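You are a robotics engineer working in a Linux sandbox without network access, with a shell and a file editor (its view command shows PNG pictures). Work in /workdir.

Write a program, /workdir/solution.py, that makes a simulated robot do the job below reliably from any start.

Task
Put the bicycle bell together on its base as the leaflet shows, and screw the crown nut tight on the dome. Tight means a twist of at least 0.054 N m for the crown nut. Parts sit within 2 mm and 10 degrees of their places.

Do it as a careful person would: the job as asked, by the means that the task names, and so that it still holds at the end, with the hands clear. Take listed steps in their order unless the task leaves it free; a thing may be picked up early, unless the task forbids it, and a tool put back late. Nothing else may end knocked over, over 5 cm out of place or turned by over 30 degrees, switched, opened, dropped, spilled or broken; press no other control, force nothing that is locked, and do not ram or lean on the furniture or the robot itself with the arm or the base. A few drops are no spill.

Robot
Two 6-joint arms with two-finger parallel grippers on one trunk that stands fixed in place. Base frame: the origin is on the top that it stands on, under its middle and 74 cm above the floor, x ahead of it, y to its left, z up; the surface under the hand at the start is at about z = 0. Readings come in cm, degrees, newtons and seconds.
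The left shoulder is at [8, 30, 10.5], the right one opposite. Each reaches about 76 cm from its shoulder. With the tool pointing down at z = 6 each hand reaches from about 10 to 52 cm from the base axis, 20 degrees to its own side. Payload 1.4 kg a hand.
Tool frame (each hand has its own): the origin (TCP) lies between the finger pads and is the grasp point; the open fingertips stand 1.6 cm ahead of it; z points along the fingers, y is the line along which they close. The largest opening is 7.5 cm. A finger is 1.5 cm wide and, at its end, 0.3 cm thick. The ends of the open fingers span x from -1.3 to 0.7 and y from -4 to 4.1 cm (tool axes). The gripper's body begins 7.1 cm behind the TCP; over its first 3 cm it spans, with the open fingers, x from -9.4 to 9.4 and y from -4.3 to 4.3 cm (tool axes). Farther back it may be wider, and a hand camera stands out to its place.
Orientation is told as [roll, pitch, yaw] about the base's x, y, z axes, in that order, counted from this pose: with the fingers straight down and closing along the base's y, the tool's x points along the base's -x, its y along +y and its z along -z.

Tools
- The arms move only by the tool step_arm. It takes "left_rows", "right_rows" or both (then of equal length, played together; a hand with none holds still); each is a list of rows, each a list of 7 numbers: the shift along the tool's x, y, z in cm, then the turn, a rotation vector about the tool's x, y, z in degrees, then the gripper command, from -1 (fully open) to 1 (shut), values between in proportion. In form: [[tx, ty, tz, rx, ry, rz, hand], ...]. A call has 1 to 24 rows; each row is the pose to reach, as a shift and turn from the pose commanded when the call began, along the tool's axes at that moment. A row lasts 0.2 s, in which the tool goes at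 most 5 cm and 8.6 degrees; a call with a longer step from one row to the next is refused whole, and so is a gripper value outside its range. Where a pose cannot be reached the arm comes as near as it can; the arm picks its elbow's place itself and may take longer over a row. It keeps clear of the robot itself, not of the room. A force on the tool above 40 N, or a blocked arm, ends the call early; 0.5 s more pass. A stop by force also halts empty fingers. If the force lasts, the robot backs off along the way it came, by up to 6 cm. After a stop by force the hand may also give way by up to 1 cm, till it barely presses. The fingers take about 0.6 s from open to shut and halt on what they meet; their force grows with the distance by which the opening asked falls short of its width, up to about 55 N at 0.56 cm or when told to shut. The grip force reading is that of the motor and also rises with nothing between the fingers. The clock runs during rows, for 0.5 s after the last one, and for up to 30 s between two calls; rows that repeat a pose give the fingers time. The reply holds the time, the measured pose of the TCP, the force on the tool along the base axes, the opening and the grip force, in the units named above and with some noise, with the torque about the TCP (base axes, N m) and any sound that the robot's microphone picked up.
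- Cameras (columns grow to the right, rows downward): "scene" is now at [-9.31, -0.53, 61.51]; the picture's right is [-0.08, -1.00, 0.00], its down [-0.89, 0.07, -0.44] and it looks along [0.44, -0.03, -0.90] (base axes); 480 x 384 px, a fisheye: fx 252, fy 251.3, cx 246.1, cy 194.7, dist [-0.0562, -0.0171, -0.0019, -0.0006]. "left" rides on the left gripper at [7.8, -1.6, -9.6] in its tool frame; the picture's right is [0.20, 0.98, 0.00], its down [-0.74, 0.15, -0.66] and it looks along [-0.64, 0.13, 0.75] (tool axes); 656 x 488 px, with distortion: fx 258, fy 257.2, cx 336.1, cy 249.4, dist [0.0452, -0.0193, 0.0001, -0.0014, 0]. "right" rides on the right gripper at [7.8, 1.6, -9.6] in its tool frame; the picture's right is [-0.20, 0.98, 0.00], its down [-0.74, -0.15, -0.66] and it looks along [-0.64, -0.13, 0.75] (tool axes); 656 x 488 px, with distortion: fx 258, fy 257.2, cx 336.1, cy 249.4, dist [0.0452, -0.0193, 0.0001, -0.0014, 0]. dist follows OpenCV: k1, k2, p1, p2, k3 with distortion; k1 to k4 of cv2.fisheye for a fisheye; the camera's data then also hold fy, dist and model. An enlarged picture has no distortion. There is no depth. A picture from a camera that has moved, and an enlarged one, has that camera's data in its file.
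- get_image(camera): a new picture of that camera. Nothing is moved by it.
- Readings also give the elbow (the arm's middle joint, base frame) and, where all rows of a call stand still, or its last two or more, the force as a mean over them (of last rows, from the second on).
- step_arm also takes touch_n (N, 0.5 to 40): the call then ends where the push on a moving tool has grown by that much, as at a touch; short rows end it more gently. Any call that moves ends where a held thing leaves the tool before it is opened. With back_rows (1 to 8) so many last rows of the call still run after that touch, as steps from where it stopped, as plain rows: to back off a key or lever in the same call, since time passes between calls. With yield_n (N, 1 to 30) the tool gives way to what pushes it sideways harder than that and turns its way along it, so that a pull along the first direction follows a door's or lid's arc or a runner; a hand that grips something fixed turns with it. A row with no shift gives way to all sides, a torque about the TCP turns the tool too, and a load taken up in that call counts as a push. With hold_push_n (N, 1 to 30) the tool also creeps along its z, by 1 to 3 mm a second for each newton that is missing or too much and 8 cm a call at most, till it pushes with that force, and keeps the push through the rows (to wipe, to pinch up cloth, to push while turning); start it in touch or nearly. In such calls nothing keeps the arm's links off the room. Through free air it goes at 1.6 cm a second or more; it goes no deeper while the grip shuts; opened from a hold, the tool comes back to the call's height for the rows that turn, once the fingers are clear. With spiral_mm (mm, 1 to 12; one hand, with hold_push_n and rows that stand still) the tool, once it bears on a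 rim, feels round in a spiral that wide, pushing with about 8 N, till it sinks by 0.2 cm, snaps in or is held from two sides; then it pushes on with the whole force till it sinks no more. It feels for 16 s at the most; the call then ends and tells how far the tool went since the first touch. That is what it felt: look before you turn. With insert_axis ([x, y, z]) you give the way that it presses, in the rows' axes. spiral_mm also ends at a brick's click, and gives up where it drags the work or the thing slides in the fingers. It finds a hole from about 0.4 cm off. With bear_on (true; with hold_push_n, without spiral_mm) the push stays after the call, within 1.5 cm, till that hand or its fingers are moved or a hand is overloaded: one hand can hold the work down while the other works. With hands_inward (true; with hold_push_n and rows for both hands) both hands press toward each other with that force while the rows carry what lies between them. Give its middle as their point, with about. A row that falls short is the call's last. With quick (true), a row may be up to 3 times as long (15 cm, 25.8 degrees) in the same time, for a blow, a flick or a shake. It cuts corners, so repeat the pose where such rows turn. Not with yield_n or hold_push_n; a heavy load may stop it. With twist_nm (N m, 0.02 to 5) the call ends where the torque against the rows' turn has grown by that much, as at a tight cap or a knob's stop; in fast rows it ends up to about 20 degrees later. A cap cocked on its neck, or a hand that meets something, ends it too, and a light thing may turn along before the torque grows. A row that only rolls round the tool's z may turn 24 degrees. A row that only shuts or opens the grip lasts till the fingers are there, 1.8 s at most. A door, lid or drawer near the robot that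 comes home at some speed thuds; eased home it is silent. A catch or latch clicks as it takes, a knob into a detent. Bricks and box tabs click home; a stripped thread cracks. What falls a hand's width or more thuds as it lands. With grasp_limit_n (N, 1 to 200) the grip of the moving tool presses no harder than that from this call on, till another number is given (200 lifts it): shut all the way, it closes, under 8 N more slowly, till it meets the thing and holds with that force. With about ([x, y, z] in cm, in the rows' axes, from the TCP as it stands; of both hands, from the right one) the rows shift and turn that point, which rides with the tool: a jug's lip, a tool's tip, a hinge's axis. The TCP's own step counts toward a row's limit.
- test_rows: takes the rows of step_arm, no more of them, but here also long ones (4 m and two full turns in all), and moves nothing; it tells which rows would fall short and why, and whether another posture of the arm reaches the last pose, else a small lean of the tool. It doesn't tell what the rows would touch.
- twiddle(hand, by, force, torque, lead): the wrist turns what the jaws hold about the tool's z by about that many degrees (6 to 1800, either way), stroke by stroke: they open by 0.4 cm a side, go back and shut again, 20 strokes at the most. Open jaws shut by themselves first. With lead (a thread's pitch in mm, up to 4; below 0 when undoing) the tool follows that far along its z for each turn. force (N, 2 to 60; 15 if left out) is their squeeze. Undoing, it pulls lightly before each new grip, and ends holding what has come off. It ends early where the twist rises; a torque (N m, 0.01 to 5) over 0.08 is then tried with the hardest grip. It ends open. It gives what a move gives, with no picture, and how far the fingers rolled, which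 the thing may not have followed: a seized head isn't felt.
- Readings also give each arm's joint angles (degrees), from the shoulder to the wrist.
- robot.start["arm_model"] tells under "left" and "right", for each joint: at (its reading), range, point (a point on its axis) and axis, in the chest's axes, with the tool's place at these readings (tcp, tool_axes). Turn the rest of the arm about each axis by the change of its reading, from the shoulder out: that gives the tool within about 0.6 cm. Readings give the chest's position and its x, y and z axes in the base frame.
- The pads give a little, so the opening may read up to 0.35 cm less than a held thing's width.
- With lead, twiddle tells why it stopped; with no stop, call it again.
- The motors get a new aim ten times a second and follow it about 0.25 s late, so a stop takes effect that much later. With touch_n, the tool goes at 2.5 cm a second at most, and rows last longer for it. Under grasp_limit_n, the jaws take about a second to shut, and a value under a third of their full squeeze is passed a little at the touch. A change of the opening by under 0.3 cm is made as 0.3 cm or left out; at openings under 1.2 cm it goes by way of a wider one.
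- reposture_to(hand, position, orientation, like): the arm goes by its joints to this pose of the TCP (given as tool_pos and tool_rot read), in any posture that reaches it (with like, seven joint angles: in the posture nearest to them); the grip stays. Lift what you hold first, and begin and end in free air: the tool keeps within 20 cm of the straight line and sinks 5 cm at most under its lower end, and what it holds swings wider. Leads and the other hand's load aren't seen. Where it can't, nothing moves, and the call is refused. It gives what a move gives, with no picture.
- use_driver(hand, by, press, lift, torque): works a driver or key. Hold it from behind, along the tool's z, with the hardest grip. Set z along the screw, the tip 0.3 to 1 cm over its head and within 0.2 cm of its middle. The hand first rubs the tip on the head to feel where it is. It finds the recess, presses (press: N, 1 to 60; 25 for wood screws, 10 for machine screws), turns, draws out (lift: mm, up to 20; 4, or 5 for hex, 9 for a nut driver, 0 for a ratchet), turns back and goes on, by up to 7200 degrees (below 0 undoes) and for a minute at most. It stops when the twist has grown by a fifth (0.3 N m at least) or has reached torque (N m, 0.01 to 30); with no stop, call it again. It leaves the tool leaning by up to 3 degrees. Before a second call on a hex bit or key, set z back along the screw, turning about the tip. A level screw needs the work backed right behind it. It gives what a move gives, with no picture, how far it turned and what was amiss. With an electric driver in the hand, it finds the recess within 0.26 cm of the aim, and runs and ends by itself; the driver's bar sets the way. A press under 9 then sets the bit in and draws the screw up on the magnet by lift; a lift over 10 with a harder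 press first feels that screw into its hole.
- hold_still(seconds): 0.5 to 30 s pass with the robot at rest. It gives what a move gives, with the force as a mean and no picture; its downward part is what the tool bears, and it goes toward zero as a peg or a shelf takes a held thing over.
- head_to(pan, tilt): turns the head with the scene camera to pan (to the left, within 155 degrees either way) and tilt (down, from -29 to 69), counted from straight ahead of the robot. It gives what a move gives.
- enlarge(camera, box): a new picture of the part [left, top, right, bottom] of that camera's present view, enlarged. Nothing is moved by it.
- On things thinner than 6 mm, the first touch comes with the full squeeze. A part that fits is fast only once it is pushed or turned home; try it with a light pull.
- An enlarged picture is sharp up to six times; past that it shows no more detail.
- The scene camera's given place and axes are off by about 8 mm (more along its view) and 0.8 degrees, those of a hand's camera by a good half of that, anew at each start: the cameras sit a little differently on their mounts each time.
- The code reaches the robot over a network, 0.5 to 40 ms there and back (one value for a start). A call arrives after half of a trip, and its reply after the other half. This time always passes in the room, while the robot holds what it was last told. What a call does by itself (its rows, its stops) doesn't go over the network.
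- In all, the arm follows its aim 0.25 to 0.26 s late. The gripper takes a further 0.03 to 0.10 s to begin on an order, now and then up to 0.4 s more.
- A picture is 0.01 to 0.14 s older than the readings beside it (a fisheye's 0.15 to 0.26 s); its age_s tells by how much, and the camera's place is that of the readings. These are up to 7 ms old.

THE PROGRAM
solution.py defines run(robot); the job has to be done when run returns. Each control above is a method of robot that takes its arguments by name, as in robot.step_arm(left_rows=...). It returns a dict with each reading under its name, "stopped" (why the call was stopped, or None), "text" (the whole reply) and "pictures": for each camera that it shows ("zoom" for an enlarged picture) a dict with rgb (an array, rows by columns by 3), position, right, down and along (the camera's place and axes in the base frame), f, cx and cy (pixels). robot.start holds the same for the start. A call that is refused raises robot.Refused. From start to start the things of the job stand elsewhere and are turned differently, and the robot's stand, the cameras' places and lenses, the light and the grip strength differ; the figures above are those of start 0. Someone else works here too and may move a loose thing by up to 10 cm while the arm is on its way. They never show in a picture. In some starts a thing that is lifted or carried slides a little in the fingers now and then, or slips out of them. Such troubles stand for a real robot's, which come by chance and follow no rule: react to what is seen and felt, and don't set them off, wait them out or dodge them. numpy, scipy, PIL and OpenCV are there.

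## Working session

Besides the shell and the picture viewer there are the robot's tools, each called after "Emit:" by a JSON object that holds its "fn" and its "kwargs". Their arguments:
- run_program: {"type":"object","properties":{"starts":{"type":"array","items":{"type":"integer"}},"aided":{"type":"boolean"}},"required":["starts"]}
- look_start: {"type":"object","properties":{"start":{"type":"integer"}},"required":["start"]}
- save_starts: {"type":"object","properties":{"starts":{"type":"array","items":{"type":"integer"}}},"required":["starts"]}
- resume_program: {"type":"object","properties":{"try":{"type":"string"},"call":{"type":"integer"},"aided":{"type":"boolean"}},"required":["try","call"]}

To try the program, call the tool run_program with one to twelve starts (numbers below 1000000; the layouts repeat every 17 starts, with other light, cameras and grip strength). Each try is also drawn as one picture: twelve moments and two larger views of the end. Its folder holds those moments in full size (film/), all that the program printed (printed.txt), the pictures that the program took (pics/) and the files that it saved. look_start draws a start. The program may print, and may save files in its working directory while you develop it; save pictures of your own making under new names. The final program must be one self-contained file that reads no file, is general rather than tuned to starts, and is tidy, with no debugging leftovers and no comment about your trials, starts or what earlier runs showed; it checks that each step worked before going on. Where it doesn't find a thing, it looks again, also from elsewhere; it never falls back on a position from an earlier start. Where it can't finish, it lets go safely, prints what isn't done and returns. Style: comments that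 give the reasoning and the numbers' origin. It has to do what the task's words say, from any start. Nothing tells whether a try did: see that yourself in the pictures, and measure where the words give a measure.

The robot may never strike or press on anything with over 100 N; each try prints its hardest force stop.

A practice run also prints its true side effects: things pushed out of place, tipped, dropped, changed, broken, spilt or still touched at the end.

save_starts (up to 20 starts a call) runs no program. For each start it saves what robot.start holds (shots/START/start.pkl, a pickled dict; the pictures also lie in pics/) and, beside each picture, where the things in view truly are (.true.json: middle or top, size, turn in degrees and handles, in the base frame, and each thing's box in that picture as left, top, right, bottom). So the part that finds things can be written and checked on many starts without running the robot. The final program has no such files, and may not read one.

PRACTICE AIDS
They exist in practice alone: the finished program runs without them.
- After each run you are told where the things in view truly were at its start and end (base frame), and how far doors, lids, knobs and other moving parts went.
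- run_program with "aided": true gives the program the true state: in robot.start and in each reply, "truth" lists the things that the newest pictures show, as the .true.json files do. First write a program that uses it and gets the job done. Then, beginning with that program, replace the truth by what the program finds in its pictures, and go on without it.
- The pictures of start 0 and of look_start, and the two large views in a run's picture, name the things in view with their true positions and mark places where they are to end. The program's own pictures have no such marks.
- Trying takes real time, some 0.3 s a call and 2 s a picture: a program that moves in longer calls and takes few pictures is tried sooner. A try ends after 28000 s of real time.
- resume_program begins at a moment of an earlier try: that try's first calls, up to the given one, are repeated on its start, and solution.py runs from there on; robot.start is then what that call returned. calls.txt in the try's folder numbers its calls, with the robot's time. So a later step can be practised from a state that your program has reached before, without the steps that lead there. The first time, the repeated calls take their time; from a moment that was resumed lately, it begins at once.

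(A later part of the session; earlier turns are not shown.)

```bash
cd /workdir; cat src/58_place.py
```

```text
# ----------------------------------------------------------------------------------------------
# Keeping track of where things are.
# ----------------------------------------------------------------------------------------------

def note(*words): pass


class Head:
    """The scene camera; `camera` is the best guess of its pose."""

    def __init__(self, robot):
        self.robot, self.lens, self.camera, self.cast = robot, None, None, np.zeros(2)

    def turn(self, pan, tilt):
        self.robot.head_to(pan=pan, tilt=tilt)
        self.lens = self.robot.get_image(camera="scene")["pictures"]["scene"]
        self.camera = camera_pose(self.lens)

    def look(self, point, span):
        return enlarged(self.robot, "scene", self.lens, self.camera, self.cast, point, span)

    def overview(self):
        place, along = self.camera[:3, 3], self.camera[:3, 2]
        return self.look(place - along * place[2] / along[2], 32)


class Workplace:
    """The table as the cameras show it, and the hands' ways over it. All poses count from the base as first seen."""

    def __init__(self, robot):
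        self.robot, self.room, self.parts, self.head = robot, Room(), kit(), Head(robot)
        self.arms = [Arm(robot, side) for side in ("left", "right")]
        self.bell, self.leaflet = None, None
        self.places, self.fitted = {}, []  # each part's last known pose; the parts that are in
        self.looks = {part: [] for part in self.parts}  # the directions from which each part has been inspected

    def other(self, arm):
        return self.arms[1 - self.arms.index(arm)]

    def set_bell(self, T):
        for part in self.fitted:
            self.set_place(part, T @ inv(self.bell) @ self.places[part])
        self.bell = self.room.bell = T
        dots = BASE.dots(0.12)
        self.room.clouds["base"] = apply(T, np.r_[dots[dots[:, 2] > -0.3], thinned(dots, 0.4)])

    def set_place(self, part, T):
        self.places[part] = T
        self.room.clouds[part.name] = apply(T, part.dots)

    def forget(self, part):
        self.places.pop(part, None)
        self.room.clouds.pop(part.name, None)

    def in_cup(self, point):
        x, y, z = apply(inv(self.bell), point)
        return np.hypot(x, y) < 4.5 and z > -1.0

    def screens(self, near, without=None, reach=8.0):
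        """What may hide a thing from a hand's camera, apart from the base: the fingers, and the parts near it."""
        solid = fingers(self.arms[0].width).at(self.arms[0].tool) + fingers(self.arms[1].width).at(self.arms[1].tool)
        for part, T in self.places.items():
            if part is not without and norm(T[:3, 3] - near) < reach:
                solid += part.solid.at(T)
        return solid

    def all_screens(self, without):
        solid = self.screens(self.bell[:3, 3], without, np.inf) + BASE.at(self.bell)
        return solid if self.leaflet is None else solid + LEAFLET.at(self.leaflet)

    def arm_screens(self):
        return self.arms[0].solid() + self.arms[1].solid()

    # ---- moving about

    def travel(self, arm, goal, load=None):
        """Takes the first free way that the robot, which knows its own body best, has nothing against."""
        self.room.clouds["other arm"] = self.other(arm).solid().dots(1.5)
        try:
            paths = map(arm.path, islice(free_ways(self.room, arm, goal, load), 5))
            aims = next((aims for aims in paths if not arm.shortfall(aims)), None)
        finally:
            del self.room.clouds["other arm"]
        if aims is None:
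            raise NoWay(f"the {arm.side} hand has no free way")
        arm.swing(aims)

    def park(self, arm):
        """Draws the hand back to beside its shoulder, where it hides nothing from the head."""
        home = arm.chain.inverse(hand_pose((24, 40 * arm.outward, 14)))[0]
        if np.abs(arm.angles - home).max() > 3:
            self.travel(arm, home)

    def viewpoints(self, arm, targets, offsets, screens, shunned):
        """Postures from which the hand's camera sees the targets, as (merit, joint angles, direction of view).

        The targets' middle is at one of the offsets in the tool's axes; the shunned directions count less.
        """
        point = targets.mean(0)
        tools = np.array([hand_pose(point, yaw, pitch) @ pose(np.negative(spot))
                          for spot, pitch, yaw in product(offsets, (-8, -22, -36), range(-180, 180, 15))])
        tools = tools[angle_between(point - (tools @ arm.mount)[:, :3, 3], -UP) < 78]
        angles = arm.angles_for(tools)
        tools, angles = (values[arm.leeway(angles) > 2.5] for values in (tools, angles))
        if not len(tools):
            return []
        gaps = self.room.clearance(arm, angles)
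        found = []
        for camera, posture, gap in zip((tools @ arm.mount)[gaps > 1.5], angles[gaps > 1.5], gaps[gaps > 1.5]):
            ray = point - camera[:3, 3]
            novelty = min([60.0] + [angle_between(ray, other) for other in shunned])
            merit = 3 * in_sight(camera, targets, screens).mean() + 0.1 * min(gap, 4) + 0.015 * novelty - 0.04 * norm(ray)
            # Steep views show most; the hand should look in from its own side, and not move further than it must.
            merit += -0.01 * angle_between(ray, -UP) - 0.3 * arm.outward * unit(ray)[1] - 0.002 * norm(posture - arm.angles)
            found.append((merit, posture, ray))
        return found

    def go_and_look(self, options):
        """Takes up the best of the viewpoints, given as (merit, joint angles, direction, arm), that has a free way."""
        for _, posture, ray, arm in sorted(options, key=lambda option: -option[0])[:6]:
            try:
                arm.opening = 7.5
                self.travel(arm, posture)
                return arm, ray
            except NoWay:
                continue
        raise NoWay("no hand finds a place to look from")

    # ---- the base, and what the arms learn from it

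    def find_base(self):
        """The base's pose as the head sees it, and the picture; its blue plinth is about 8 cm across."""
        wide, screens, best = self.head.overview(), self.arm_screens(), Fit(None)
        for _, pixel in patches(wide, BLUE, 8.0, screens)[:8]:
            x, y, _ = wide.ground(pixel, 3.0)
            # The base bears out some 3/4 of its edges; the leaflet's drawings of it, up to 1/2.
            picture = self.head.look((x, y, 3.0), 14) if best.support < 0.68 else None
            if picture is not None:
                guesses = [level(x, y, -TABLE_TOP, yaw) for yaw in range(-90, 91, 10)]
                fit = search([picture], BASE, guesses, flat(5), (2, 2, 1, 0.8, 0.8, 5), screens, rough=True)[0]
                note("find base", "", fit, guesses[9], [picture], BASE, screens)
                fit.pictures, best = [picture], max(best, fit, key=lambda fit: fit.support)
        if best.support < 0.58:
            raise Trouble("the bell's base isn't to be seen")
        return best.T, best.pictures[0]

    def find_origin(self):
        """Where the head sees the foot of its own mast. The camera's errors put that up to 3 cm from the origin."""
        picture = self.head.look(4 * UP, 9)
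        fit = search([picture], MAST, [np.eye(4)], flat(4), (2, 2, 0.7, 0.01, 0.01, 0.01))[0] if picture else Fit(None)
        note("origin", fit.support, picture and fit.T[:3, 3])
        return fit.T[:3, 3] * (1, 1, 0) if fit.support > 0.6 else np.zeros(3)

    def find_kit(self):
        """Finds base, board and leaflet. Base and board stand level on the table, which corrects the camera's pose."""
        base, close = self.find_base()
        wide, screens = self.head.overview(), self.arm_screens() + BASE.at(base)
        guesses = [base @ level(0, 0, 0, yaw) for yaw in range(-30, 31, 5)]
        board = search([wide], BOARD, guesses, flat(8), (2, 2, 0.3, 0.3, 0.3, 3), screens)[0]
        if board.support < 0.55:
            raise Trouble("the board isn't to be seen")
        both = refine([close, wide], BASE + BOARD.at(inv(base) @ board.T), base, (2, 2, 1, 0.8, 0.8, 1))
        note("board", board.support, both, base, [wide], BOARD, screens)
        bell = level(*both.T[:2, 3], -TABLE_TOP, yaw_of(both.T))
        self.head.camera = bell @ inv(both.T) @ self.head.camera
        origin = self.find_origin()
        self.set_bell(shifted(bell, -origin))
        wide.camera = close.camera = self.head.camera = shifted(self.head.camera, -origin)
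        board = refine([close, wide], BOARD, self.bell @ inv(base) @ board.T, (1, 1, 1, 1, 1, 2), screens).T
        self.room.board = level(*board[:2, 3], -TABLE_TOP, yaw_of(board))
        pegs = BOARD.dots(0.25)
        self.room.clouds["pegs"] = apply(self.room.board, pegs[pegs[:, 2] > BOARD_TOP + 0.1])
        self.head.cast = colour_cast(close, self.room.board)

        # The leaflet stands somewhere behind the board and about faces the robot.
        guesses = [level(self.bell[0, 3] + 20, self.bell[1, 3], 0, yaw) for yaw in range(-30, 31, 4)]
        guesses = [shifted(T, (dx, dy, 0)) for T in guesses for dx in (-6, 6) for dy in (-10, 10)]
        fit = search([wide], LEAFLET, guesses, np.diag((6, 10, 0))[:2], (3, 3, 0.2, 0.3, 1, 3), screens, tries=6)[0]
        note("leaflet", "", fit, guesses[0], [wide], LEAFLET, screens)
        if fit.support < 0.65:
            raise Trouble("the leaflet, which the hands must keep clear of, isn't to be seen")
        self.leaflet = fit.T
        self.room.clouds["leaflet"] = apply(fit.T, LEAFLET.dots(1.0))

    def find_fingers(self, arm):
        """Learns where the camera sits on the hand, from the fingers in its picture."""
        arm.open_to(4.9)
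        tool = arm.tool
        picture = arm.look(apply(tool, 0.6 * UP), 3.6)
        axes = picture.camera[:3, :3].T
        guesses = [shifted(tool, axes[2] * depth) for depth in (0, -0.6, 0.6, -1.2, 1.2)]
        fit = search([picture], fingers(arm.width), guesses, 1.5 * axes[:2], (0.5, 0.5, 0.5, 0.4, 0.15, 0.4))[0]
        note("fingers", arm.side, fit, tool, [picture], fingers(arm.width), None)
        if fit.support > 0.55:
            arm.mount = inv(fit.T) @ picture.camera
        return fit.support > 0.55

    def sight(self, arm, height=0.5, span=3.6, unsure=False):
        """A picture of the base whose camera is placed by the base in it; the arm learns from it."""
        picture = arm.look(apply(self.bell, height * UP), span)
        screens, fit = self.screens(self.bell[:3, 3]), Fit(self.bell)
        if not unsure:
            fit = search([picture], BASE, [self.bell], flat(0.5), (0.3, 0.3, 0.3, 0.5, 0.5, 0.5), screens, tries=1)[0]
        if fit.support < 0.65:
            # Readings may be 6 degrees off at first, which makes 4 cm; once learnt, the joints' play leaves 1.5 cm.
            guesses = [self.bell @ level(0, 0, z, yaw) for yaw in ((0, -5, 5) if unsure else (0,)) for z in (0, -1, 1)]
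            wider = search([picture], BASE, guesses, flat(4.0 if unsure else 1.5), (2, 2, 2, 6, 6, 6), screens)[0]
            wider = refine([picture], BASE, wider.T, (2, 2, 2, 6, 6, 6), screens, reaches=(5, 3))
            fit = wider if wider.support > fit.support + 0.05 else fit
        note("base", arm.side, fit, self.bell, [picture], BASE, screens, arm)
        if fit.support < 0.58:
            raise Trouble(f"the {arm.side} camera doesn't find the base where it was")
        arm.learn(self.bell, fit)
        picture.camera = self.bell @ inv(fit.T) @ picture.camera
        return picture

    def calibrate(self, arm):
        """Looks at the base from several sides, which shows what the arm's readings get wrong."""
        sights = 0
        for x, y, z, yaw, pitch in ((-4, 12, 17, -45, -20), (-9, 4, 16, 0, -15), (0, 10, 16, -90, -15), (-4, 5, 14, -30, -5),
                                    (-6, 8, 17, -20, -20), (-2, 14, 15, -70, -15)):
            T = hand_pose(self.bell[:3, 3] * (1, 1, 0) + (x, arm.outward * y, z), arm.outward * yaw, pitch)
            try:
                posture = within_reach(arm, T)
                if self.room.clearance(arm, posture[None])[0] < 1.0:
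                    continue
                self.travel(arm, posture)
                arm.cast = colour_cast(self.sight(arm, -1.0, 7.0, unsure=True), self.room.board)
                sights += 1
            except Trouble as trouble:
                note("calibrate", trouble)
            if sights == 4:
                break
        if sights < 2:
            raise Trouble(f"the {arm.side} camera doesn't find the base")
        self.park(arm)

    def survey(self):
        for pan, tilt in ((0, 55), (20, 50), (-20, 50), (0, 45)):
            try:
                self.head.turn(pan, tilt)
                self.find_kit()
                break
            except Trouble as trouble:
                print(f"With the head at {pan}, {tilt}: {trouble}.")
        else:
            raise Trouble("the kit isn't to be seen")
        for arm in self.arms:
            self.park(arm)
        self.review()
        for arm in self.arms:
            # Dark fingers show badly against a shadow, but well against the board.
            for T in (None, hand_pose(self.bell[:3, 3] * (1, 1, 0) + (-6, arm.outward * 12, 17))):
                if T is not None:
                    self.travel(arm, within_reach(arm, T))
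                if self.find_fingers(arm):
                    break
            else:
                raise Trouble(f"the {arm.side} camera doesn't find its fingers")
            arm.opening = 7.5
            self.calibrate(arm)

    def check_base(self):
        """Follows the base if it has been moved."""
        picture, screens = self.head.look(self.bell[:3, 3] - 3 * UP, 10), self.screens(self.bell[:3, 3])
        fit = search([picture], BASE, [self.bell], flat(1.0), (1, 1, 0.01, 0.01, 0.01, 3), screens, tries=1)[0]
        note("check base", "", fit, self.bell)
        T = fit.T if fit.support > 0.55 else self.find_base()[0]
        if norm(T[:2, 3] - self.bell[:2, 3]) > 0.5 or abs(yaw_of(T) - yaw_of(self.bell)) > 2.5:
            self.set_bell(level(*T[:2, 3], -TABLE_TOP, yaw_of(T)))
            for arm in self.arms:
                arm.doubt(0.5, 1.5)
                self.calibrate(arm)

    # ---- the parts

    def tiles(self, columns):
        """Pictures from the head, each of some 20 cm of the table within the hands' reach."""
        pictures = (self.head.look((x, self.bell[1, 3] + y, 0), 10) for x in (10, 26, 44) for y in columns)
        return [picture for picture in pictures if picture is not None]

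    def candidates(self, part, pictures, screens, most=6):
        """Grounded fits of the part at the clearest patches of its colour; the likeliest comes first."""
        spots = [(clearness, picture, pixel) for picture in pictures
                 for clearness, pixel in patches(picture, part.colour, part.girth, screens) if picture.inside(pixel, 12)]
        points, fits = [], []
        for _, picture, pixel in sorted(spots, key=lambda spot: -spot[0]):
            point = picture.ground(pixel, self.room.floor(picture.ground(pixel, 0.5)) + 0.5) - 0.5 * UP
            # The robot's own feet are no parts, and nothing can be taken from behind the leaflet.
            taken = min(norm(point[:2]) - 5.7, *(norm((point - arm.chain.points[0])[:2]) - 6.5 for arm in self.arms))
            if taken < 0 or apply(inv(self.leaflet), point)[0] > 2 or any(norm(point - other) < 1 for other in points):
                continue
            points.append(point)
            fit, eye = identify(picture, part, point, 0.3 * part.size + 0.3, screens)[0], picture.camera[:3, 3]
            # From 1 cm nearer, so that a part on a peg isn't taken to lie behind the peg.
            fit.T = self.room.grounded(part, shifted(fit.T, unit(eye - point)), eye)
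            fit.pictures = [picture]
            fits.append(fit)
            if len(fits) == most:
                break
        return sorted(fits, key=lambda fit: -fit.score)

    def review(self):
        """With both hands drawn back, checks that things are where they were, and looks for those that aren't."""
        for arm in self.arms:
            self.park(arm)
        self.check_base()
        tiles, arms = self.tiles((-21, 0, 21)), self.arm_screens()
        # The spring is the least plain, so it comes last, when the others are known.
        for part in sorted(self.parts, key=lambda part: part.colour is BLACK):
            if part in self.fitted:
                continue
            screens, least = self.all_screens(part) + arms, 0.3
            if part in self.places:
                T = self.places[part]
                if self.in_cup(T[:3, 3]) or in_sight(self.head.camera, apply(T, part.dots[::9]), screens).mean() < 0.6:
                    continue
                tile = min(tiles, key=lambda tile: norm(tile.pixels(T[:3, 3]) - (tile.width / 2, tile.height / 2)))
                fit = search([tile], part.solid, [T], flat(1.0), (0.6, 0.6, 0.3, 2, 2, 3), screens, tries=2)[0]
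                least = max(least, judge([tile], part, fit, screens).score + 0.1)
                note("still", part.name, round(fit.score, 2))
                if fit.score > 0.45:
                    continue
            for fit in self.candidates(part, tiles, screens)[:1]:
                note("scan", f"{part.name} {fit.score:.2f}", fit, self.bell, fit.pictures, part.solid, screens)
                if fit.score > least:
                    self.set_place(part, fit.T)

    def look_at(self, part, point, radius):
        """Brings the hand that sees the place best to look at it; gives that hand."""
        targets = point + at_height(np.r_[circle(radius, n=10), circle(radius / 2, n=6)], 0.3)
        screens, shunned = self.all_screens(part), self.looks[part][-4:]
        offsets = [(1.5, 0, depth) for depth in (7, 11, 15) if depth > 1.5 * radius]
        options = [(*option, arm) for arm in self.arms for option in self.viewpoints(arm, targets, offsets, screens, shunned)]
        if options:
            self.park(self.other(max(options, key=lambda option: option[0])[3]))
        arm, ray = self.go_and_look(options)
        self.looks[part].append(ray)
        try:
            self.sight(arm, -1.0, 7.0)
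        except Trouble:
            pass  # It isn't always in view; the arm's pose is then known a little less well.
        return arm

    def inspect(self, part, point, radius):
        """A close look for the part within `radius` of a point on the floor. Gives the likeliest fit."""
        try:
            arm = self.look_at(part, point, part.size / 2 + radius / 3)
        except NoWay:
            return Fit(self.bell)
        picture = arm.look(point + 0.5 * UP, 0.6 * part.size + radius)
        screens = self.screens(point, part) + BASE.at(self.bell)
        fit = scrutinise(picture, part, point, radius, screens, self.room)
        note("inspect", f"{part.name} {fit.score:.2f} t{tilt_of(fit.T):.0f}", fit, level(*point), [picture], part.solid, screens)
        if fit.score < FOUND or not self.in_cup(apply(fit.T, part.middle)):
            fit.T = self.room.grounded(part, fit.T, picture.camera[:3, 3])
            return fit
        # In the cup it may lie on anything, so the other hand's camera has to tell its height.
        self.stand_by(self.other(arm), apply(fit.T, part.dots[::9]), arm.tool, part)
        both = self.watch(arm, part, fit.T, 1.0, 8.0)
        fit.T = both.T if both.support > 0.5 else fit.T
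        return fit

    def leads(self, part):
        """Places where the part may be, with their radius: the likeliest first, then further and further afield."""
        def under(T):
            middle = apply(T, part.middle)
            return np.r_[middle[:2], apply(T, part.dots)[:, 2].min()], 1.5

        if part in self.places:
            T = self.places[part]
            yield under(T)
            self.forget(part)
        for arm in self.arms:
            self.park(arm)
        screens = self.all_screens(part) + self.arm_screens()
        fits = self.candidates(part, self.tiles((-42, -21, 0, 21, 42)), screens, 10)
        yield from (under(fit.T) for fit in fits[:2] if fit.score > 0.3)
        # The head doesn't see well into the cup, nor behind the base.
        yield from [(apply(self.bell, 0.5 * UP), 2.8)] * 2
        yield from ((apply(self.bell, (7, y, BOARD_TOP)), 4.0) for y in (3, -3))
        yield from (under(fit.T) for fit in fits[:5] if 0.1 < fit.score <= 0.3)
        yield from ((apply(self.bell, (x, 0, PLINTH[2])), 4.0) for x in (-2.5, 2.5))
        for x, y in product((4, -10, -22), (12, -12, 28, -28)):
            point = self.bell[:3, 3] * (1, 1, 0) + (x, y, 0)
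            try:
                arm = self.look_at(part, point, 8.0)
            except NoWay:
                continue
            fits = self.candidates(part, [arm.look(point, 11)], self.all_screens(part))
            yield from (under(fit.T) for fit in fits[:2] if fit.score > 0.3)

    def locate(self, part):
        for point, radius in self.leads(part):
            fit = self.inspect(part, point, radius)
            middle = apply(fit.T, part.middle)
            if 0.2 < fit.score < FOUND + 0.1 or fit.score > FOUND and radius > 3:
                # A faint or distant sighting is followed up from another side.
                again = self.inspect(part, np.r_[middle[:2], apply(fit.T, part.dots)[:, 2].min()], 1.5)
                fit = again if again.score > fit.score - 0.2 else fit
            if fit.score > FOUND:
                self.set_place(part, fit.T)
                return fit.T
        raise Lost(f"the {part.name} isn't to be found")

    # ---- seeing a part at the base with both hands' cameras

    def stand_by(self, arm, targets, tool, part, roll=20.0):
        """Brings a hand to where its camera sees the targets from the side.

        The other hand works at about that pose, or up to 4 cm above it, and may roll by so much either way.
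        """
        worker = self.other(arm)
        postures = np.array([within_reach(worker, shifted(tool, height * UP)) for height in (0, 4)]).repeat(7, 0)
        postures[:, -1] = np.clip(postures[:, -1] + roll * np.tile(np.linspace(-1, 1, 7), 2), *(0.95 * worker.chain.limits[-1]))
        taken = np.concatenate([worker.solid(posture).dots(2.0) for posture in (worker.angles, *postures)])
        taken = thinned(taken, 1.5)
        screens = self.screens(self.bell[:3, 3], part) + BASE.at(self.bell) + fingers(worker.width).at(tool)
        shunned = [targets.mean(0) - (tool @ worker.mount)[:3, 3]]

        def apart(posture):
            hand = hand_gap(apply(inv(arm.poses_at(posture)[0]), taken), 0.0, 7.5)
            return min(hand.min(), link_gaps(arm, posture, taken)[0])

        # At these places in the tool's axes the targets show between the open fingers, from 30 to 45 cm.
        offsets = [(-16, 0, 9), (-20, 0, 9), (-19, 0, 13), (-23, 0, 15), (-27, 0, 17), (-30, 0, 15)]
        options = self.viewpoints(arm, targets, offsets, screens, shunned)
        gaps, least = [apart(posture) for _, posture, _ in options], 0.0
        # The arms' shapes are known to about 3 cm, so the robot is asked, too, whether they would meet.
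        for _ in range(3):
            self.go_and_look([(merit + 0.15 * min(gap, 5), *rest, arm) for (merit, *rest), gap in zip(options, gaps) if gap > least])
            note("stand by", arm.side, apart(arm.angles), norm(targets.mean(0) - (arm.tool @ arm.mount)[:3, 3]))
            if "other arm" not in worker.shortfall(list(worker.chain.forward(postures)[0])):
                return
            least = apart(arm.angles) + 2.5
            if least > max(gaps):
                return

    def both_sights(self, arm, part, T):
        height = np.clip(apply(inv(self.bell) @ T, part.middle)[2], 0.5, 2.2)
        # With the dome on, only the plinth and the bar show where the base is.
        span = 3.6 if self.parts.index(part) < 7 else 5.1
        return [self.sight(hand, height, span) for hand in (arm, self.other(arm))]

    def watch(self, arm, part, T, radius, lean=0.0, pictures=None):
        """Fits a part at the base that lies within `radius` and about `lean` degrees of pose T."""
        self.set_place(part, T)
        pictures = pictures or self.both_sights(arm, part, T)
        screens = self.screens(T[:3, 3], part) + BASE.at(self.bell)
        turns = [np.zeros(3)] + [axis * angle for axis in np.r_[np.eye(3), -np.eye(3)]
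                                 for angle in np.arange(lean, 0, -7.0)]
        guesses = [swung(T, apply(T, part.middle), turn @ arm.tool[:3, :3].T) for turn in turns]
        fit = search(pictures, part.solid, guesses, np.eye(3) * radius, (0.2, 0.2, 0.2, 2, 2, 2), screens,
                     tries=min(len(turns) + 2, 8))[0]
        fit.T, fit.pictures = part.like(fit.T, T), pictures
        note("watch", part.name, fit, T, pictures, part.solid, screens)
        return fit
```

```bash
cd /workdir; cat src/50_room.py src/55_plan.py
```

```text
# ----------------------------------------------------------------------------------------------
# What stands in the way, and how far a hand keeps from it.
# ----------------------------------------------------------------------------------------------


def outside(*beyond):
    """The distance from a convex body, given how far a point lies beyond each of its faces."""
    beyond = np.stack(beyond)
    return np.sqrt((np.maximum(beyond, 0) ** 2).sum(0)) + np.minimum(beyond.max(0), 0)


def box_gap(points, low, high):
    return outside(*np.moveaxis(np.maximum(low - points, points - high), -1, 0))


def hand_gap(points, narrow, wide, slot=3.0):
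    """The distance of points, in the tool's axes, from a hand whose fingers move between two openings.

    Only what comes no deeper than `slot` between the fingers counts as clear of them.
    """
    x, y, z = np.moveaxis(points, -1, 0)
    back, inner, outer = (np.interp(z, FINGER[:, 0], FINGER[:, k]) for k in (1, 2, 3))
    # The fingers' ends are said to reach x = 0.7; the factors allow for the slant of the back and outer faces.
    finger = outside(z - TIP, FINGER[0, 0] - z, x - 0.7, 0.75 * (back - x), 0.95 * (np.abs(y) - wide / 2 - outer),
                     np.minimum(narrow / 2 + inner - np.abs(y), z - TIP + slot))
    return np.minimum(finger, np.minimum(*(box_gap(points, *box) for box in BODY.astype(points.dtype))))


def hand_corners(tools, wide):
    """The corners of the fingers and of the gripper's body, for each pose."""
    ends = np.array([(x, y * side, z) for z, back, _, y in FINGER[[1, -3, -2, -1]] for x in (back, FRONT) for side in (1, -1)])
    ends = ends + np.broadcast_to(wide, len(tools))[:, None, None] * np.sign(ends) * (0, 0.5, 0)
    body = np.broadcast_to([corner for box in BODY for corner in product(*box.T)], (len(tools), 16, 3))
    corners = np.concatenate([ends, body], 1)
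    # What lies far from the fingertips is less closely known, and counts as 0.5 cm lower.
    return corners @ tools[:, :3, :3].swapaxes(1, 2) + tools[:, None, :3, 3] - 0.5 * (corners[..., 2:] < -3) * UP


def in_axes_of(poses, points):
    return ((points - poses[:, None, :3, 3]) @ poses[:, :3, :3]).astype(np.float32)


def link_gaps(arm, angles, points):
    """How far the forearm and wrist keep from the points, for each set of joint angles."""
    joints = arm.chain.forward(angles)[1]
    spots = np.concatenate([joints[:, 2:5], (joints[:, 2:3] + joints[:, 3:4]) / 2], 1)
    return cKDTree(thinned(points, 1.5)).query(spots)[0].min(1) - ARM_RADIUS


class Room:
    """The things around the hands, each as a cloud of points."""

    def __init__(self):
        self.clouds = {"mast": MAST.dots(1.0)}
        self.board = self.bell = None

    def floor(self, points, inset=0.0):
        """The height of the board or the table under each point."""
        on_board = (np.abs(apply(inv(self.board), points)[..., :2]) < BOARD_HALF - inset).all(-1)
        return np.where(on_board, BOARD_TOP - TABLE_TOP, 0.0)

    def bearer(self, points, inset=0.0):
        """The same, with the board's pegs and the base's plinth."""
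        heights, on_board = self.floor(points, inset), apply(inv(self.board), points)[..., :2]
        for x, y, radius, top in PEGS:
            heights += top * (norm(on_board - (x, y), axis=-1) < radius - inset / 6)
        on_plinth = (np.abs(apply(inv(self.bell), points)[..., :2]) < PLINTH[:2] - inset).all(-1)
        return np.where(on_plinth, PLINTH[2] - TABLE_TOP, heights)

    def grounded(self, part, T, eye):
        """The pose, slid along the line of sight to the nearest place where something bears the part.

        One picture tells little about distance. Things count as 0.3 cm smaller than they are, so that a
        part which lies against them isn't taken to lie on them.
        """
        shifts = np.outer(np.arange(-2.0, 2.0, 0.04), unit(apply(T, part.middle) - eye))
        points = apply(T, part.dots[::2]) + shifts[:, None]
        free = (points[..., 2] - self.bearer(points, 0.3)).min(1)
        borne = shifts[(free >= 0) & (free < 0.04)]
        return shifted(T, borne[norm(borne, axis=1).argmin()]) if len(borne) else T

    def leanings(self, part, T):
        """The turns from pose T that let the part's centre sink the lowest, there or 0.6 cm to any side; and none."""
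        centre = apply(T, part.dots.mean(0))
        turns = np.array([(*turn, 0) for lean in range(4, 37, 3) for turn in circle(lean)] + [(0, 0, 0)])
        dots = (apply(T, thinned(part.dots, 0.25)) - centre) @ Rotation.from_rotvec(-turns, degrees=True).as_matrix()
        found = [turns[-1]]
        for shift in np.r_[[(0, 0)], circle(0.3, n=6), circle(0.6, n=6)]:
            heights = (self.bearer(dots + centre + np.r_[shift, 0]) - dots[..., 2]).max(1)
            if norm(turns[heights.argmin()] - found, axis=1).min() > 6:
                found.append(turns[heights.argmin()])
        return found

    def cloud(self, without=None):
        return np.concatenate([points for name, points in self.clouds.items() if name != without])

    def headroom(self, tools, wide):
        """How far the hand's lowest corner is above the floor, for each pose."""
        corners = hand_corners(tools, wide)
        return (corners[..., 2] - self.floor(corners)).min(1)

    def gaps(self, tools, narrow, wide, without=None):
        """For poses that lie close together, how far the fingers keep from all things; the body keeps 0.5 cm more."""
        tips = tools[:, :3, 3] + TIP * tools[:, :3, 2]
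        points = self.cloud(without)
        points = points[points[:, 2] > tips[:, 2].min() - 1.0]
        far = norm(points - tips.mean(0), axis=1)
        points = np.concatenate([points[far < 4.5], thinned(points[far < 24], 0.8)])
        narrow, wide = (np.broadcast_to(w, len(tools))[:, None].astype(np.float32) for w in (narrow, wide))
        gaps = []
        for k in range(0, len(tools), 50):
            seen = in_axes_of(tools[k:k + 50], points)
            gap = hand_gap(seen, narrow[k:k + 50], wide[k:k + 50]) - np.clip(-0.25 * (seen[..., 2] + 3), 0, 0.5)
            gaps.append(gap.min(1, initial=9.0))
        return np.concatenate(gaps)

    def clearance(self, arm, angles, load=None):
        """The least distance of hand, load and arm from all things, for each set of joint angles."""
        tools = arm.poses_at(angles)
        gaps = np.minimum(self.headroom(tools, arm.width), link_gaps(arm, angles, self.cloud()))
        points = thinned(self.cloud(load and load.part.name), 0.5)
        for k, tool in enumerate(tools):
            seen = apply(inv(tool), points[norm(points - tool[:3, 3], axis=1) < 23])
            gaps[k] = hand_gap(seen, arm.width, max(arm.width, arm.opening)).min(initial=gaps[k])
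            if load:
                dots = load.part.dots
                gaps[k] = box_gap(apply(inv(load.held), seen), dots.min(0), dots.max(0)).min(initial=gaps[k])
        return gaps

    def path_gap(self, arm, corners, load=None):
        """By how much straight lines in joint angles keep further from all things than the 1.2 cm they should."""
        angles = np.concatenate([np.linspace(a, b, int(np.abs(b - a).max() / 1.5) + 3)
                                 for a, b in zip(corners, corners[1:])])
        gaps = self.clearance(arm, angles, load)
        # Where the path begins or ends close to something, it only has to come no closer.
        way = np.r_[0, np.cumsum(norm(np.diff(arm.poses_at(angles)[:, :3, 3], axis=0), axis=1))]
        wanted = np.minimum(1.2, np.minimum(gaps[0] - 0.15 + 0.2 * way, gaps[-1] - 0.15 + 0.2 * (way[-1] - way)))
        return (gaps - wanted).min()


# ----------------------------------------------------------------------------------------------
# Choosing a hand, a grip and a way.
# ----------------------------------------------------------------------------------------------

MOST_LEAN = 43.0  # beyond that, the gripper's body comes lower than its fingertips


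class Hold:
    """A way to hold a part: `held` is its pose in the tool's axes, `start` and `goal` are its poses before and after.

    `play` is how much wider than the part the fingers are as they come down around it.
    """

    def __init__(self, arm, part, grip, start, goal, merit):
        self.arm, self.part, self.start, self.goal, self.merit = arm, part, start, goal, merit
        self.held, self.width, self.play = inv(part.grips[grip]), part.widths[grip], TAKE_PLAY

    @property
    def tool(self):
        """The tool's pose for taking the part."""
        return self.start @ inv(self.held)

    @property
    def place(self):
        return self.arm.tool @ self.held

    @property
    def firm(self):
        """Whether the opening is that of the part; the pads give by about 0.1 cm."""
        return abs(self.arm.width + 0.1 - self.width) < 0.32

    def found_at(self, T):
        """Takes in a new sight of the part: the hand follows its place and heading, but not the less certain lean."""
        spot = apply(inv(self.held), TIP * UP)
        before, now = apply(self.start, spot), apply(T, spot)
        tool = shifted(swung(self.tool, before, rotvec(T @ inv(self.start)) * UP), now - before)
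        self.start, self.held = T, inv(tool) @ T


def rate_tools(room, arm, part, tools, widths, play, lift, most_lean=MOST_LEAN, slack=0.0):
    """How good each pose of the tool is for taking or leaving the part; -inf where it can't be had.

    The hand has to reach that pose and one `lift` above it. With `slack`, the fingers may brush things.
    """
    merits, lean = np.full(len(tools), -np.inf), angle_between(tools[:, :3, 2], -UP)
    k = np.nonzero(lean < most_lean)[0]
    k = k[room.headroom(tools[k], widths[k] + play) > 0.03 - slack]
    if not len(k):
        return merits
    angles = arm.angles_for(tools[k])
    leeway = np.minimum(arm.leeway(angles), arm.leeway(arm.angles_for(shifted(tools[k], UP * lift))))
    k, angles, leeway = (values[leeway > 1.5] for values in (k, angles, leeway))
    if not len(k):
        return merits
    # The fingertips may come close to what lies below them, but should keep off what lies beside them.
    low, beside, above = (room.gaps(shifted(tools[k], UP * h), widths[k], widths[k] + play, part.name)
                          for h in (0, 0.25, 1.2))
    low, beside = np.minimum(low, room.headroom(tools[k], widths[k] + play)), np.minimum(beside, above)
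    merit = 4.0 * (np.minimum(beside, 0.25) + np.minimum(low, 0)) + 0.04 * np.minimum(leeway, 12) - 0.015 * lean[k]
    # The hand's own camera should see its fingertips.
    sightlines = np.linspace(TIP * UP, arm.mount[:3, 3], 14)[3:] @ tools[k, :3, :3].swapaxes(1, 2) + tools[k, None, :3, 3]
    merit -= 1.5 * (cKDTree(room.cloud(part.name)).query(sightlines)[0].min(1) < 0.5)
    free = (np.minimum(low, beside - 0.02) > 0.02 - slack) & (link_gaps(arm, angles, room.cloud()) > 0)
    merits[k] = np.where(free, merit, -np.inf)
    return merits


def rate_grips(room, arm, part, poses, usable, play, lift, slack=0.0):
    """The same for each usable grip of the part, in each of its poses."""
    merits = np.full((len(part.grips), len(poses)), -np.inf)
    tools = (poses[None] @ part.grips[usable, None]).reshape(-1, 4, 4)
    widths = np.repeat(part.widths[usable], len(poses))
    merits[usable] = rate_tools(room, arm, part, tools, widths, play, lift, slack=slack).reshape(-1, len(poses))
    return merits


class Picks:
    """All the ways in which the hands can take a part from where it lies."""

    def __init__(self, room, arms, part, start, play=TAKE_PLAY, slack=0.0):
        self.room, self.part, self.starts, self.play = room, part, start @ part.spins, play
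        usable = np.ones(len(part.grips), bool)
        self.merits = {arm: rate_grips(room, arm, part, self.starts, usable, play, 1.5, slack) for arm in arms}
        self.shunned = {arm: np.zeros(self.merits[arm].shape, bool) for arm in arms}

    def shun(self, arm, tool, for_good=False):
        """Makes the ways within 1.5 cm and 25 degrees of one that has failed count less; the second time, not at all."""
        D = inv(tool) @ self.starts[None] @ self.part.grips[:, None]
        like = (norm(D[..., :3, 3], axis=-1) < 1.5) & (np.einsum("...ii", D) > 2 + 2 * np.cos(np.radians(25)))
        self.merits[arm][like] -= np.where(self.shunned[arm][like] | for_good, np.inf, 1.0)
        self.shunned[arm] |= like

    def best(self, holds):
        """The best of the holds, with as much play as there is room for; or None."""
        hold = max((hold for hold in holds if hold.merit > -np.inf), key=lambda hold: hold.merit, default=None)
        if hold:
            plays = np.linspace(self.play, 1.4, 4)
            tools, wide = np.array([shifted(hold.tool, 0.25 * UP)] * 4), hold.width + plays
            gaps = np.minimum(self.room.gaps(tools, hold.width, wide, self.part.name), self.room.headroom(tools, wide))
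            hold.play = plays[gaps >= min(gaps[0], 0.25)].max()
        return hold

    def for_goal(self, goal, lift, usable=True):
        """The best way to bring the part to that pose with one grip, or None."""
        part, goals, holds = self.part, goal @ self.part.spins, []
        for arm, taking in self.merits.items():
            putting = rate_grips(self.room, arm, part, goals, (taking.max(1) > -np.inf) & usable, RELEASE_PLAY, lift)
            # With the fingers closing along x, the other hand's camera sees between them from the side.
            putting += 0.3 * np.abs(part.grips[:, :3, 1] @ goals[:, 0, :3].T)
            merits = taking.max(1) + putting.max(1) - part.flaws
            k = merits.argmax()
            holds.append(Hold(arm, part, k, self.starts[taking[k].argmax()], goals[putting[k].argmax()], merits[k]))
        return self.best(holds)

    def for_turning(self):
        """The best way to take the part so as to lay it down again, upright or nearer to that; or None."""
        holds, lean = [], angle_between(self.part.grips[:, :3, 2], -UP)
        for arm, taking in self.merits.items():
            merits = taking.max(1) - self.part.flaws - 0.01 * lean - 0.1 * np.maximum(lean - MOST_LEAN, 0)
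            k = merits.argmax()
            holds.append(Hold(arm, self.part, k, self.starts[taking[k].argmax()], None, merits[k]))
        return self.best(holds)


def free_spots(room, part):
    """Up to four level places with room around them, near the middle of both hands' reach."""
    spots = np.array(list(product(np.arange(16, 40, 2.0), np.arange(-24, 25, 2.0), [0.0])))
    around = spots[:, None] + at_height(circle(part.size / 2 + 1.5, n=8), 0)
    floors = room.floor(around)
    spots[:, 2] = floors[:, 0]
    things = room.cloud(part.name)
    free = cKDTree(things[things[:, 2] < 12, :2]).query(spots[:, :2])[0] - part.size / 2
    merits = np.where((np.ptp(floors, axis=1) == 0) & (free > 1.5), np.minimum(free, 5), -np.inf)
    # The gripper's body, which passes at about the base's height, needs 12 cm around the post to turn freely.
    merits += 0.5 * np.minimum(norm((spots - room.bell[:3, 3])[:, :2], axis=1), 12) - 0.2 * norm(spots[:, :2] - (28, 0), axis=1)
    chosen = []
    while len(chosen) < 4 and merits.max() > -np.inf:
        chosen.append(spots[merits.argmax()])
        merits[norm(spots - chosen[-1], axis=1) < 7] = -np.inf
    return chosen


def put_downs(room, hold):
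    """Poses of the tool for laying a held part down, as upright as the hand can turn it. The best one comes first."""
    arm, part, tool = hold.arm, hold.part, inv(hold.held)
    # Over the last 25 degrees a part falls upright by itself. If more are left, the hand leans further,
    # which lets the part drop by up to 4 cm; it then tips onto another face.
    lean = angle_between(tool[:3, 2], -UP)
    most = 37.0 if lean < 37 + 25 else 55.0
    tool = pose(turn=unit(turn_between(tool[:3, 2], -UP)) * max(lean - most, 0)) @ tool
    dots = apply(tool @ hold.held, part.dots)
    low = min(dots[:, 2].min(), hand_corners(tool[None], hold.width + RELEASE_PLAY)[..., 2].min())
    tool = shifted(tool, -np.r_[dots.mean(0)[:2], low - 0.15])
    tools = np.array([level(*spot, yaw) @ tool for spot in free_spots(room, part) for yaw in range(0, 360, 20)])
    merits = np.concatenate([rate_tools(room, arm, part, batch, np.full(18, hold.width), RELEASE_PLAY, 1.5, most + 1)
                             for batch in tools.reshape(-1, 18, 4, 4)] or [[]])
    return [tools[k] for k in np.argsort(-merits, kind="stable") if merits[k] > -np.inf]


def within_reach(arm, T):
    """Joint angles for the pose, leaning the fingers outward about their tips as far as the wrist's limit asks."""
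    tip = apply(T, TIP * UP)
    axis = unit(np.cross(tip - arm.chain.points[0], UP))
    angles = arm.angles_for([pose(tip, axis * lean) @ pose(-tip) @ T for lean in np.arange(0, 40, 1.5)])
    good = arm.leeway(angles) > 1.0
    if not good.any():
        raise NoWay(f"the {arm.side} hand can't reach {np.round(tip, 1)}")
    return angles[good.argmax()]


def raised(arm, angles, height):
    """The posture with the shoulder turned up until the TCP is at that height; that never hits the wrist's limit."""
    options = angles - np.outer(np.arange(0, 60, 1.0), np.eye(6)[1])
    high = arm.poses_at(options)[:, 2, 3] >= height
    return options[high.argmax() if high.any() else -1]


def free_ways(room, arm, goal, load=None):
    """Free ways to the goal posture, as corners in joint angles: straight, or over and before the things between."""
    here = arm.angles
    if room.path_gap(arm, [here, goal], load) > 0:
        yield [goal]
    for aside, back, height in product((0, 3), (0, 5, 12), (7, 10, 13, 16, 20)):
        ends, tops = [], []
        try:
            for T in arm.poses_at([here, goal]):
                # A hand under the cup or the lever has to move aside as it rises.
                T = shifted(T, UP * np.clip(height - T[2, 3], 0, 7) + aside * unit((T - room.bell)[:3, 3] * (1, 1, 0)))
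                # The leaflet stands behind everything else, so a way nearer to the robot passes it.
                nearer = (-np.clip(T[0, 3] - 22, 0, back), 0, 0)
                ends.append(within_reach(arm, T))
                tops.append(raised(arm, within_reach(arm, shifted(T, nearer)), height))
        except NoWay:
            continue
        way = [ends[0], *tops, ends[1], goal]
        if room.path_gap(arm, [here] + way, load) > 0:
            yield way
```

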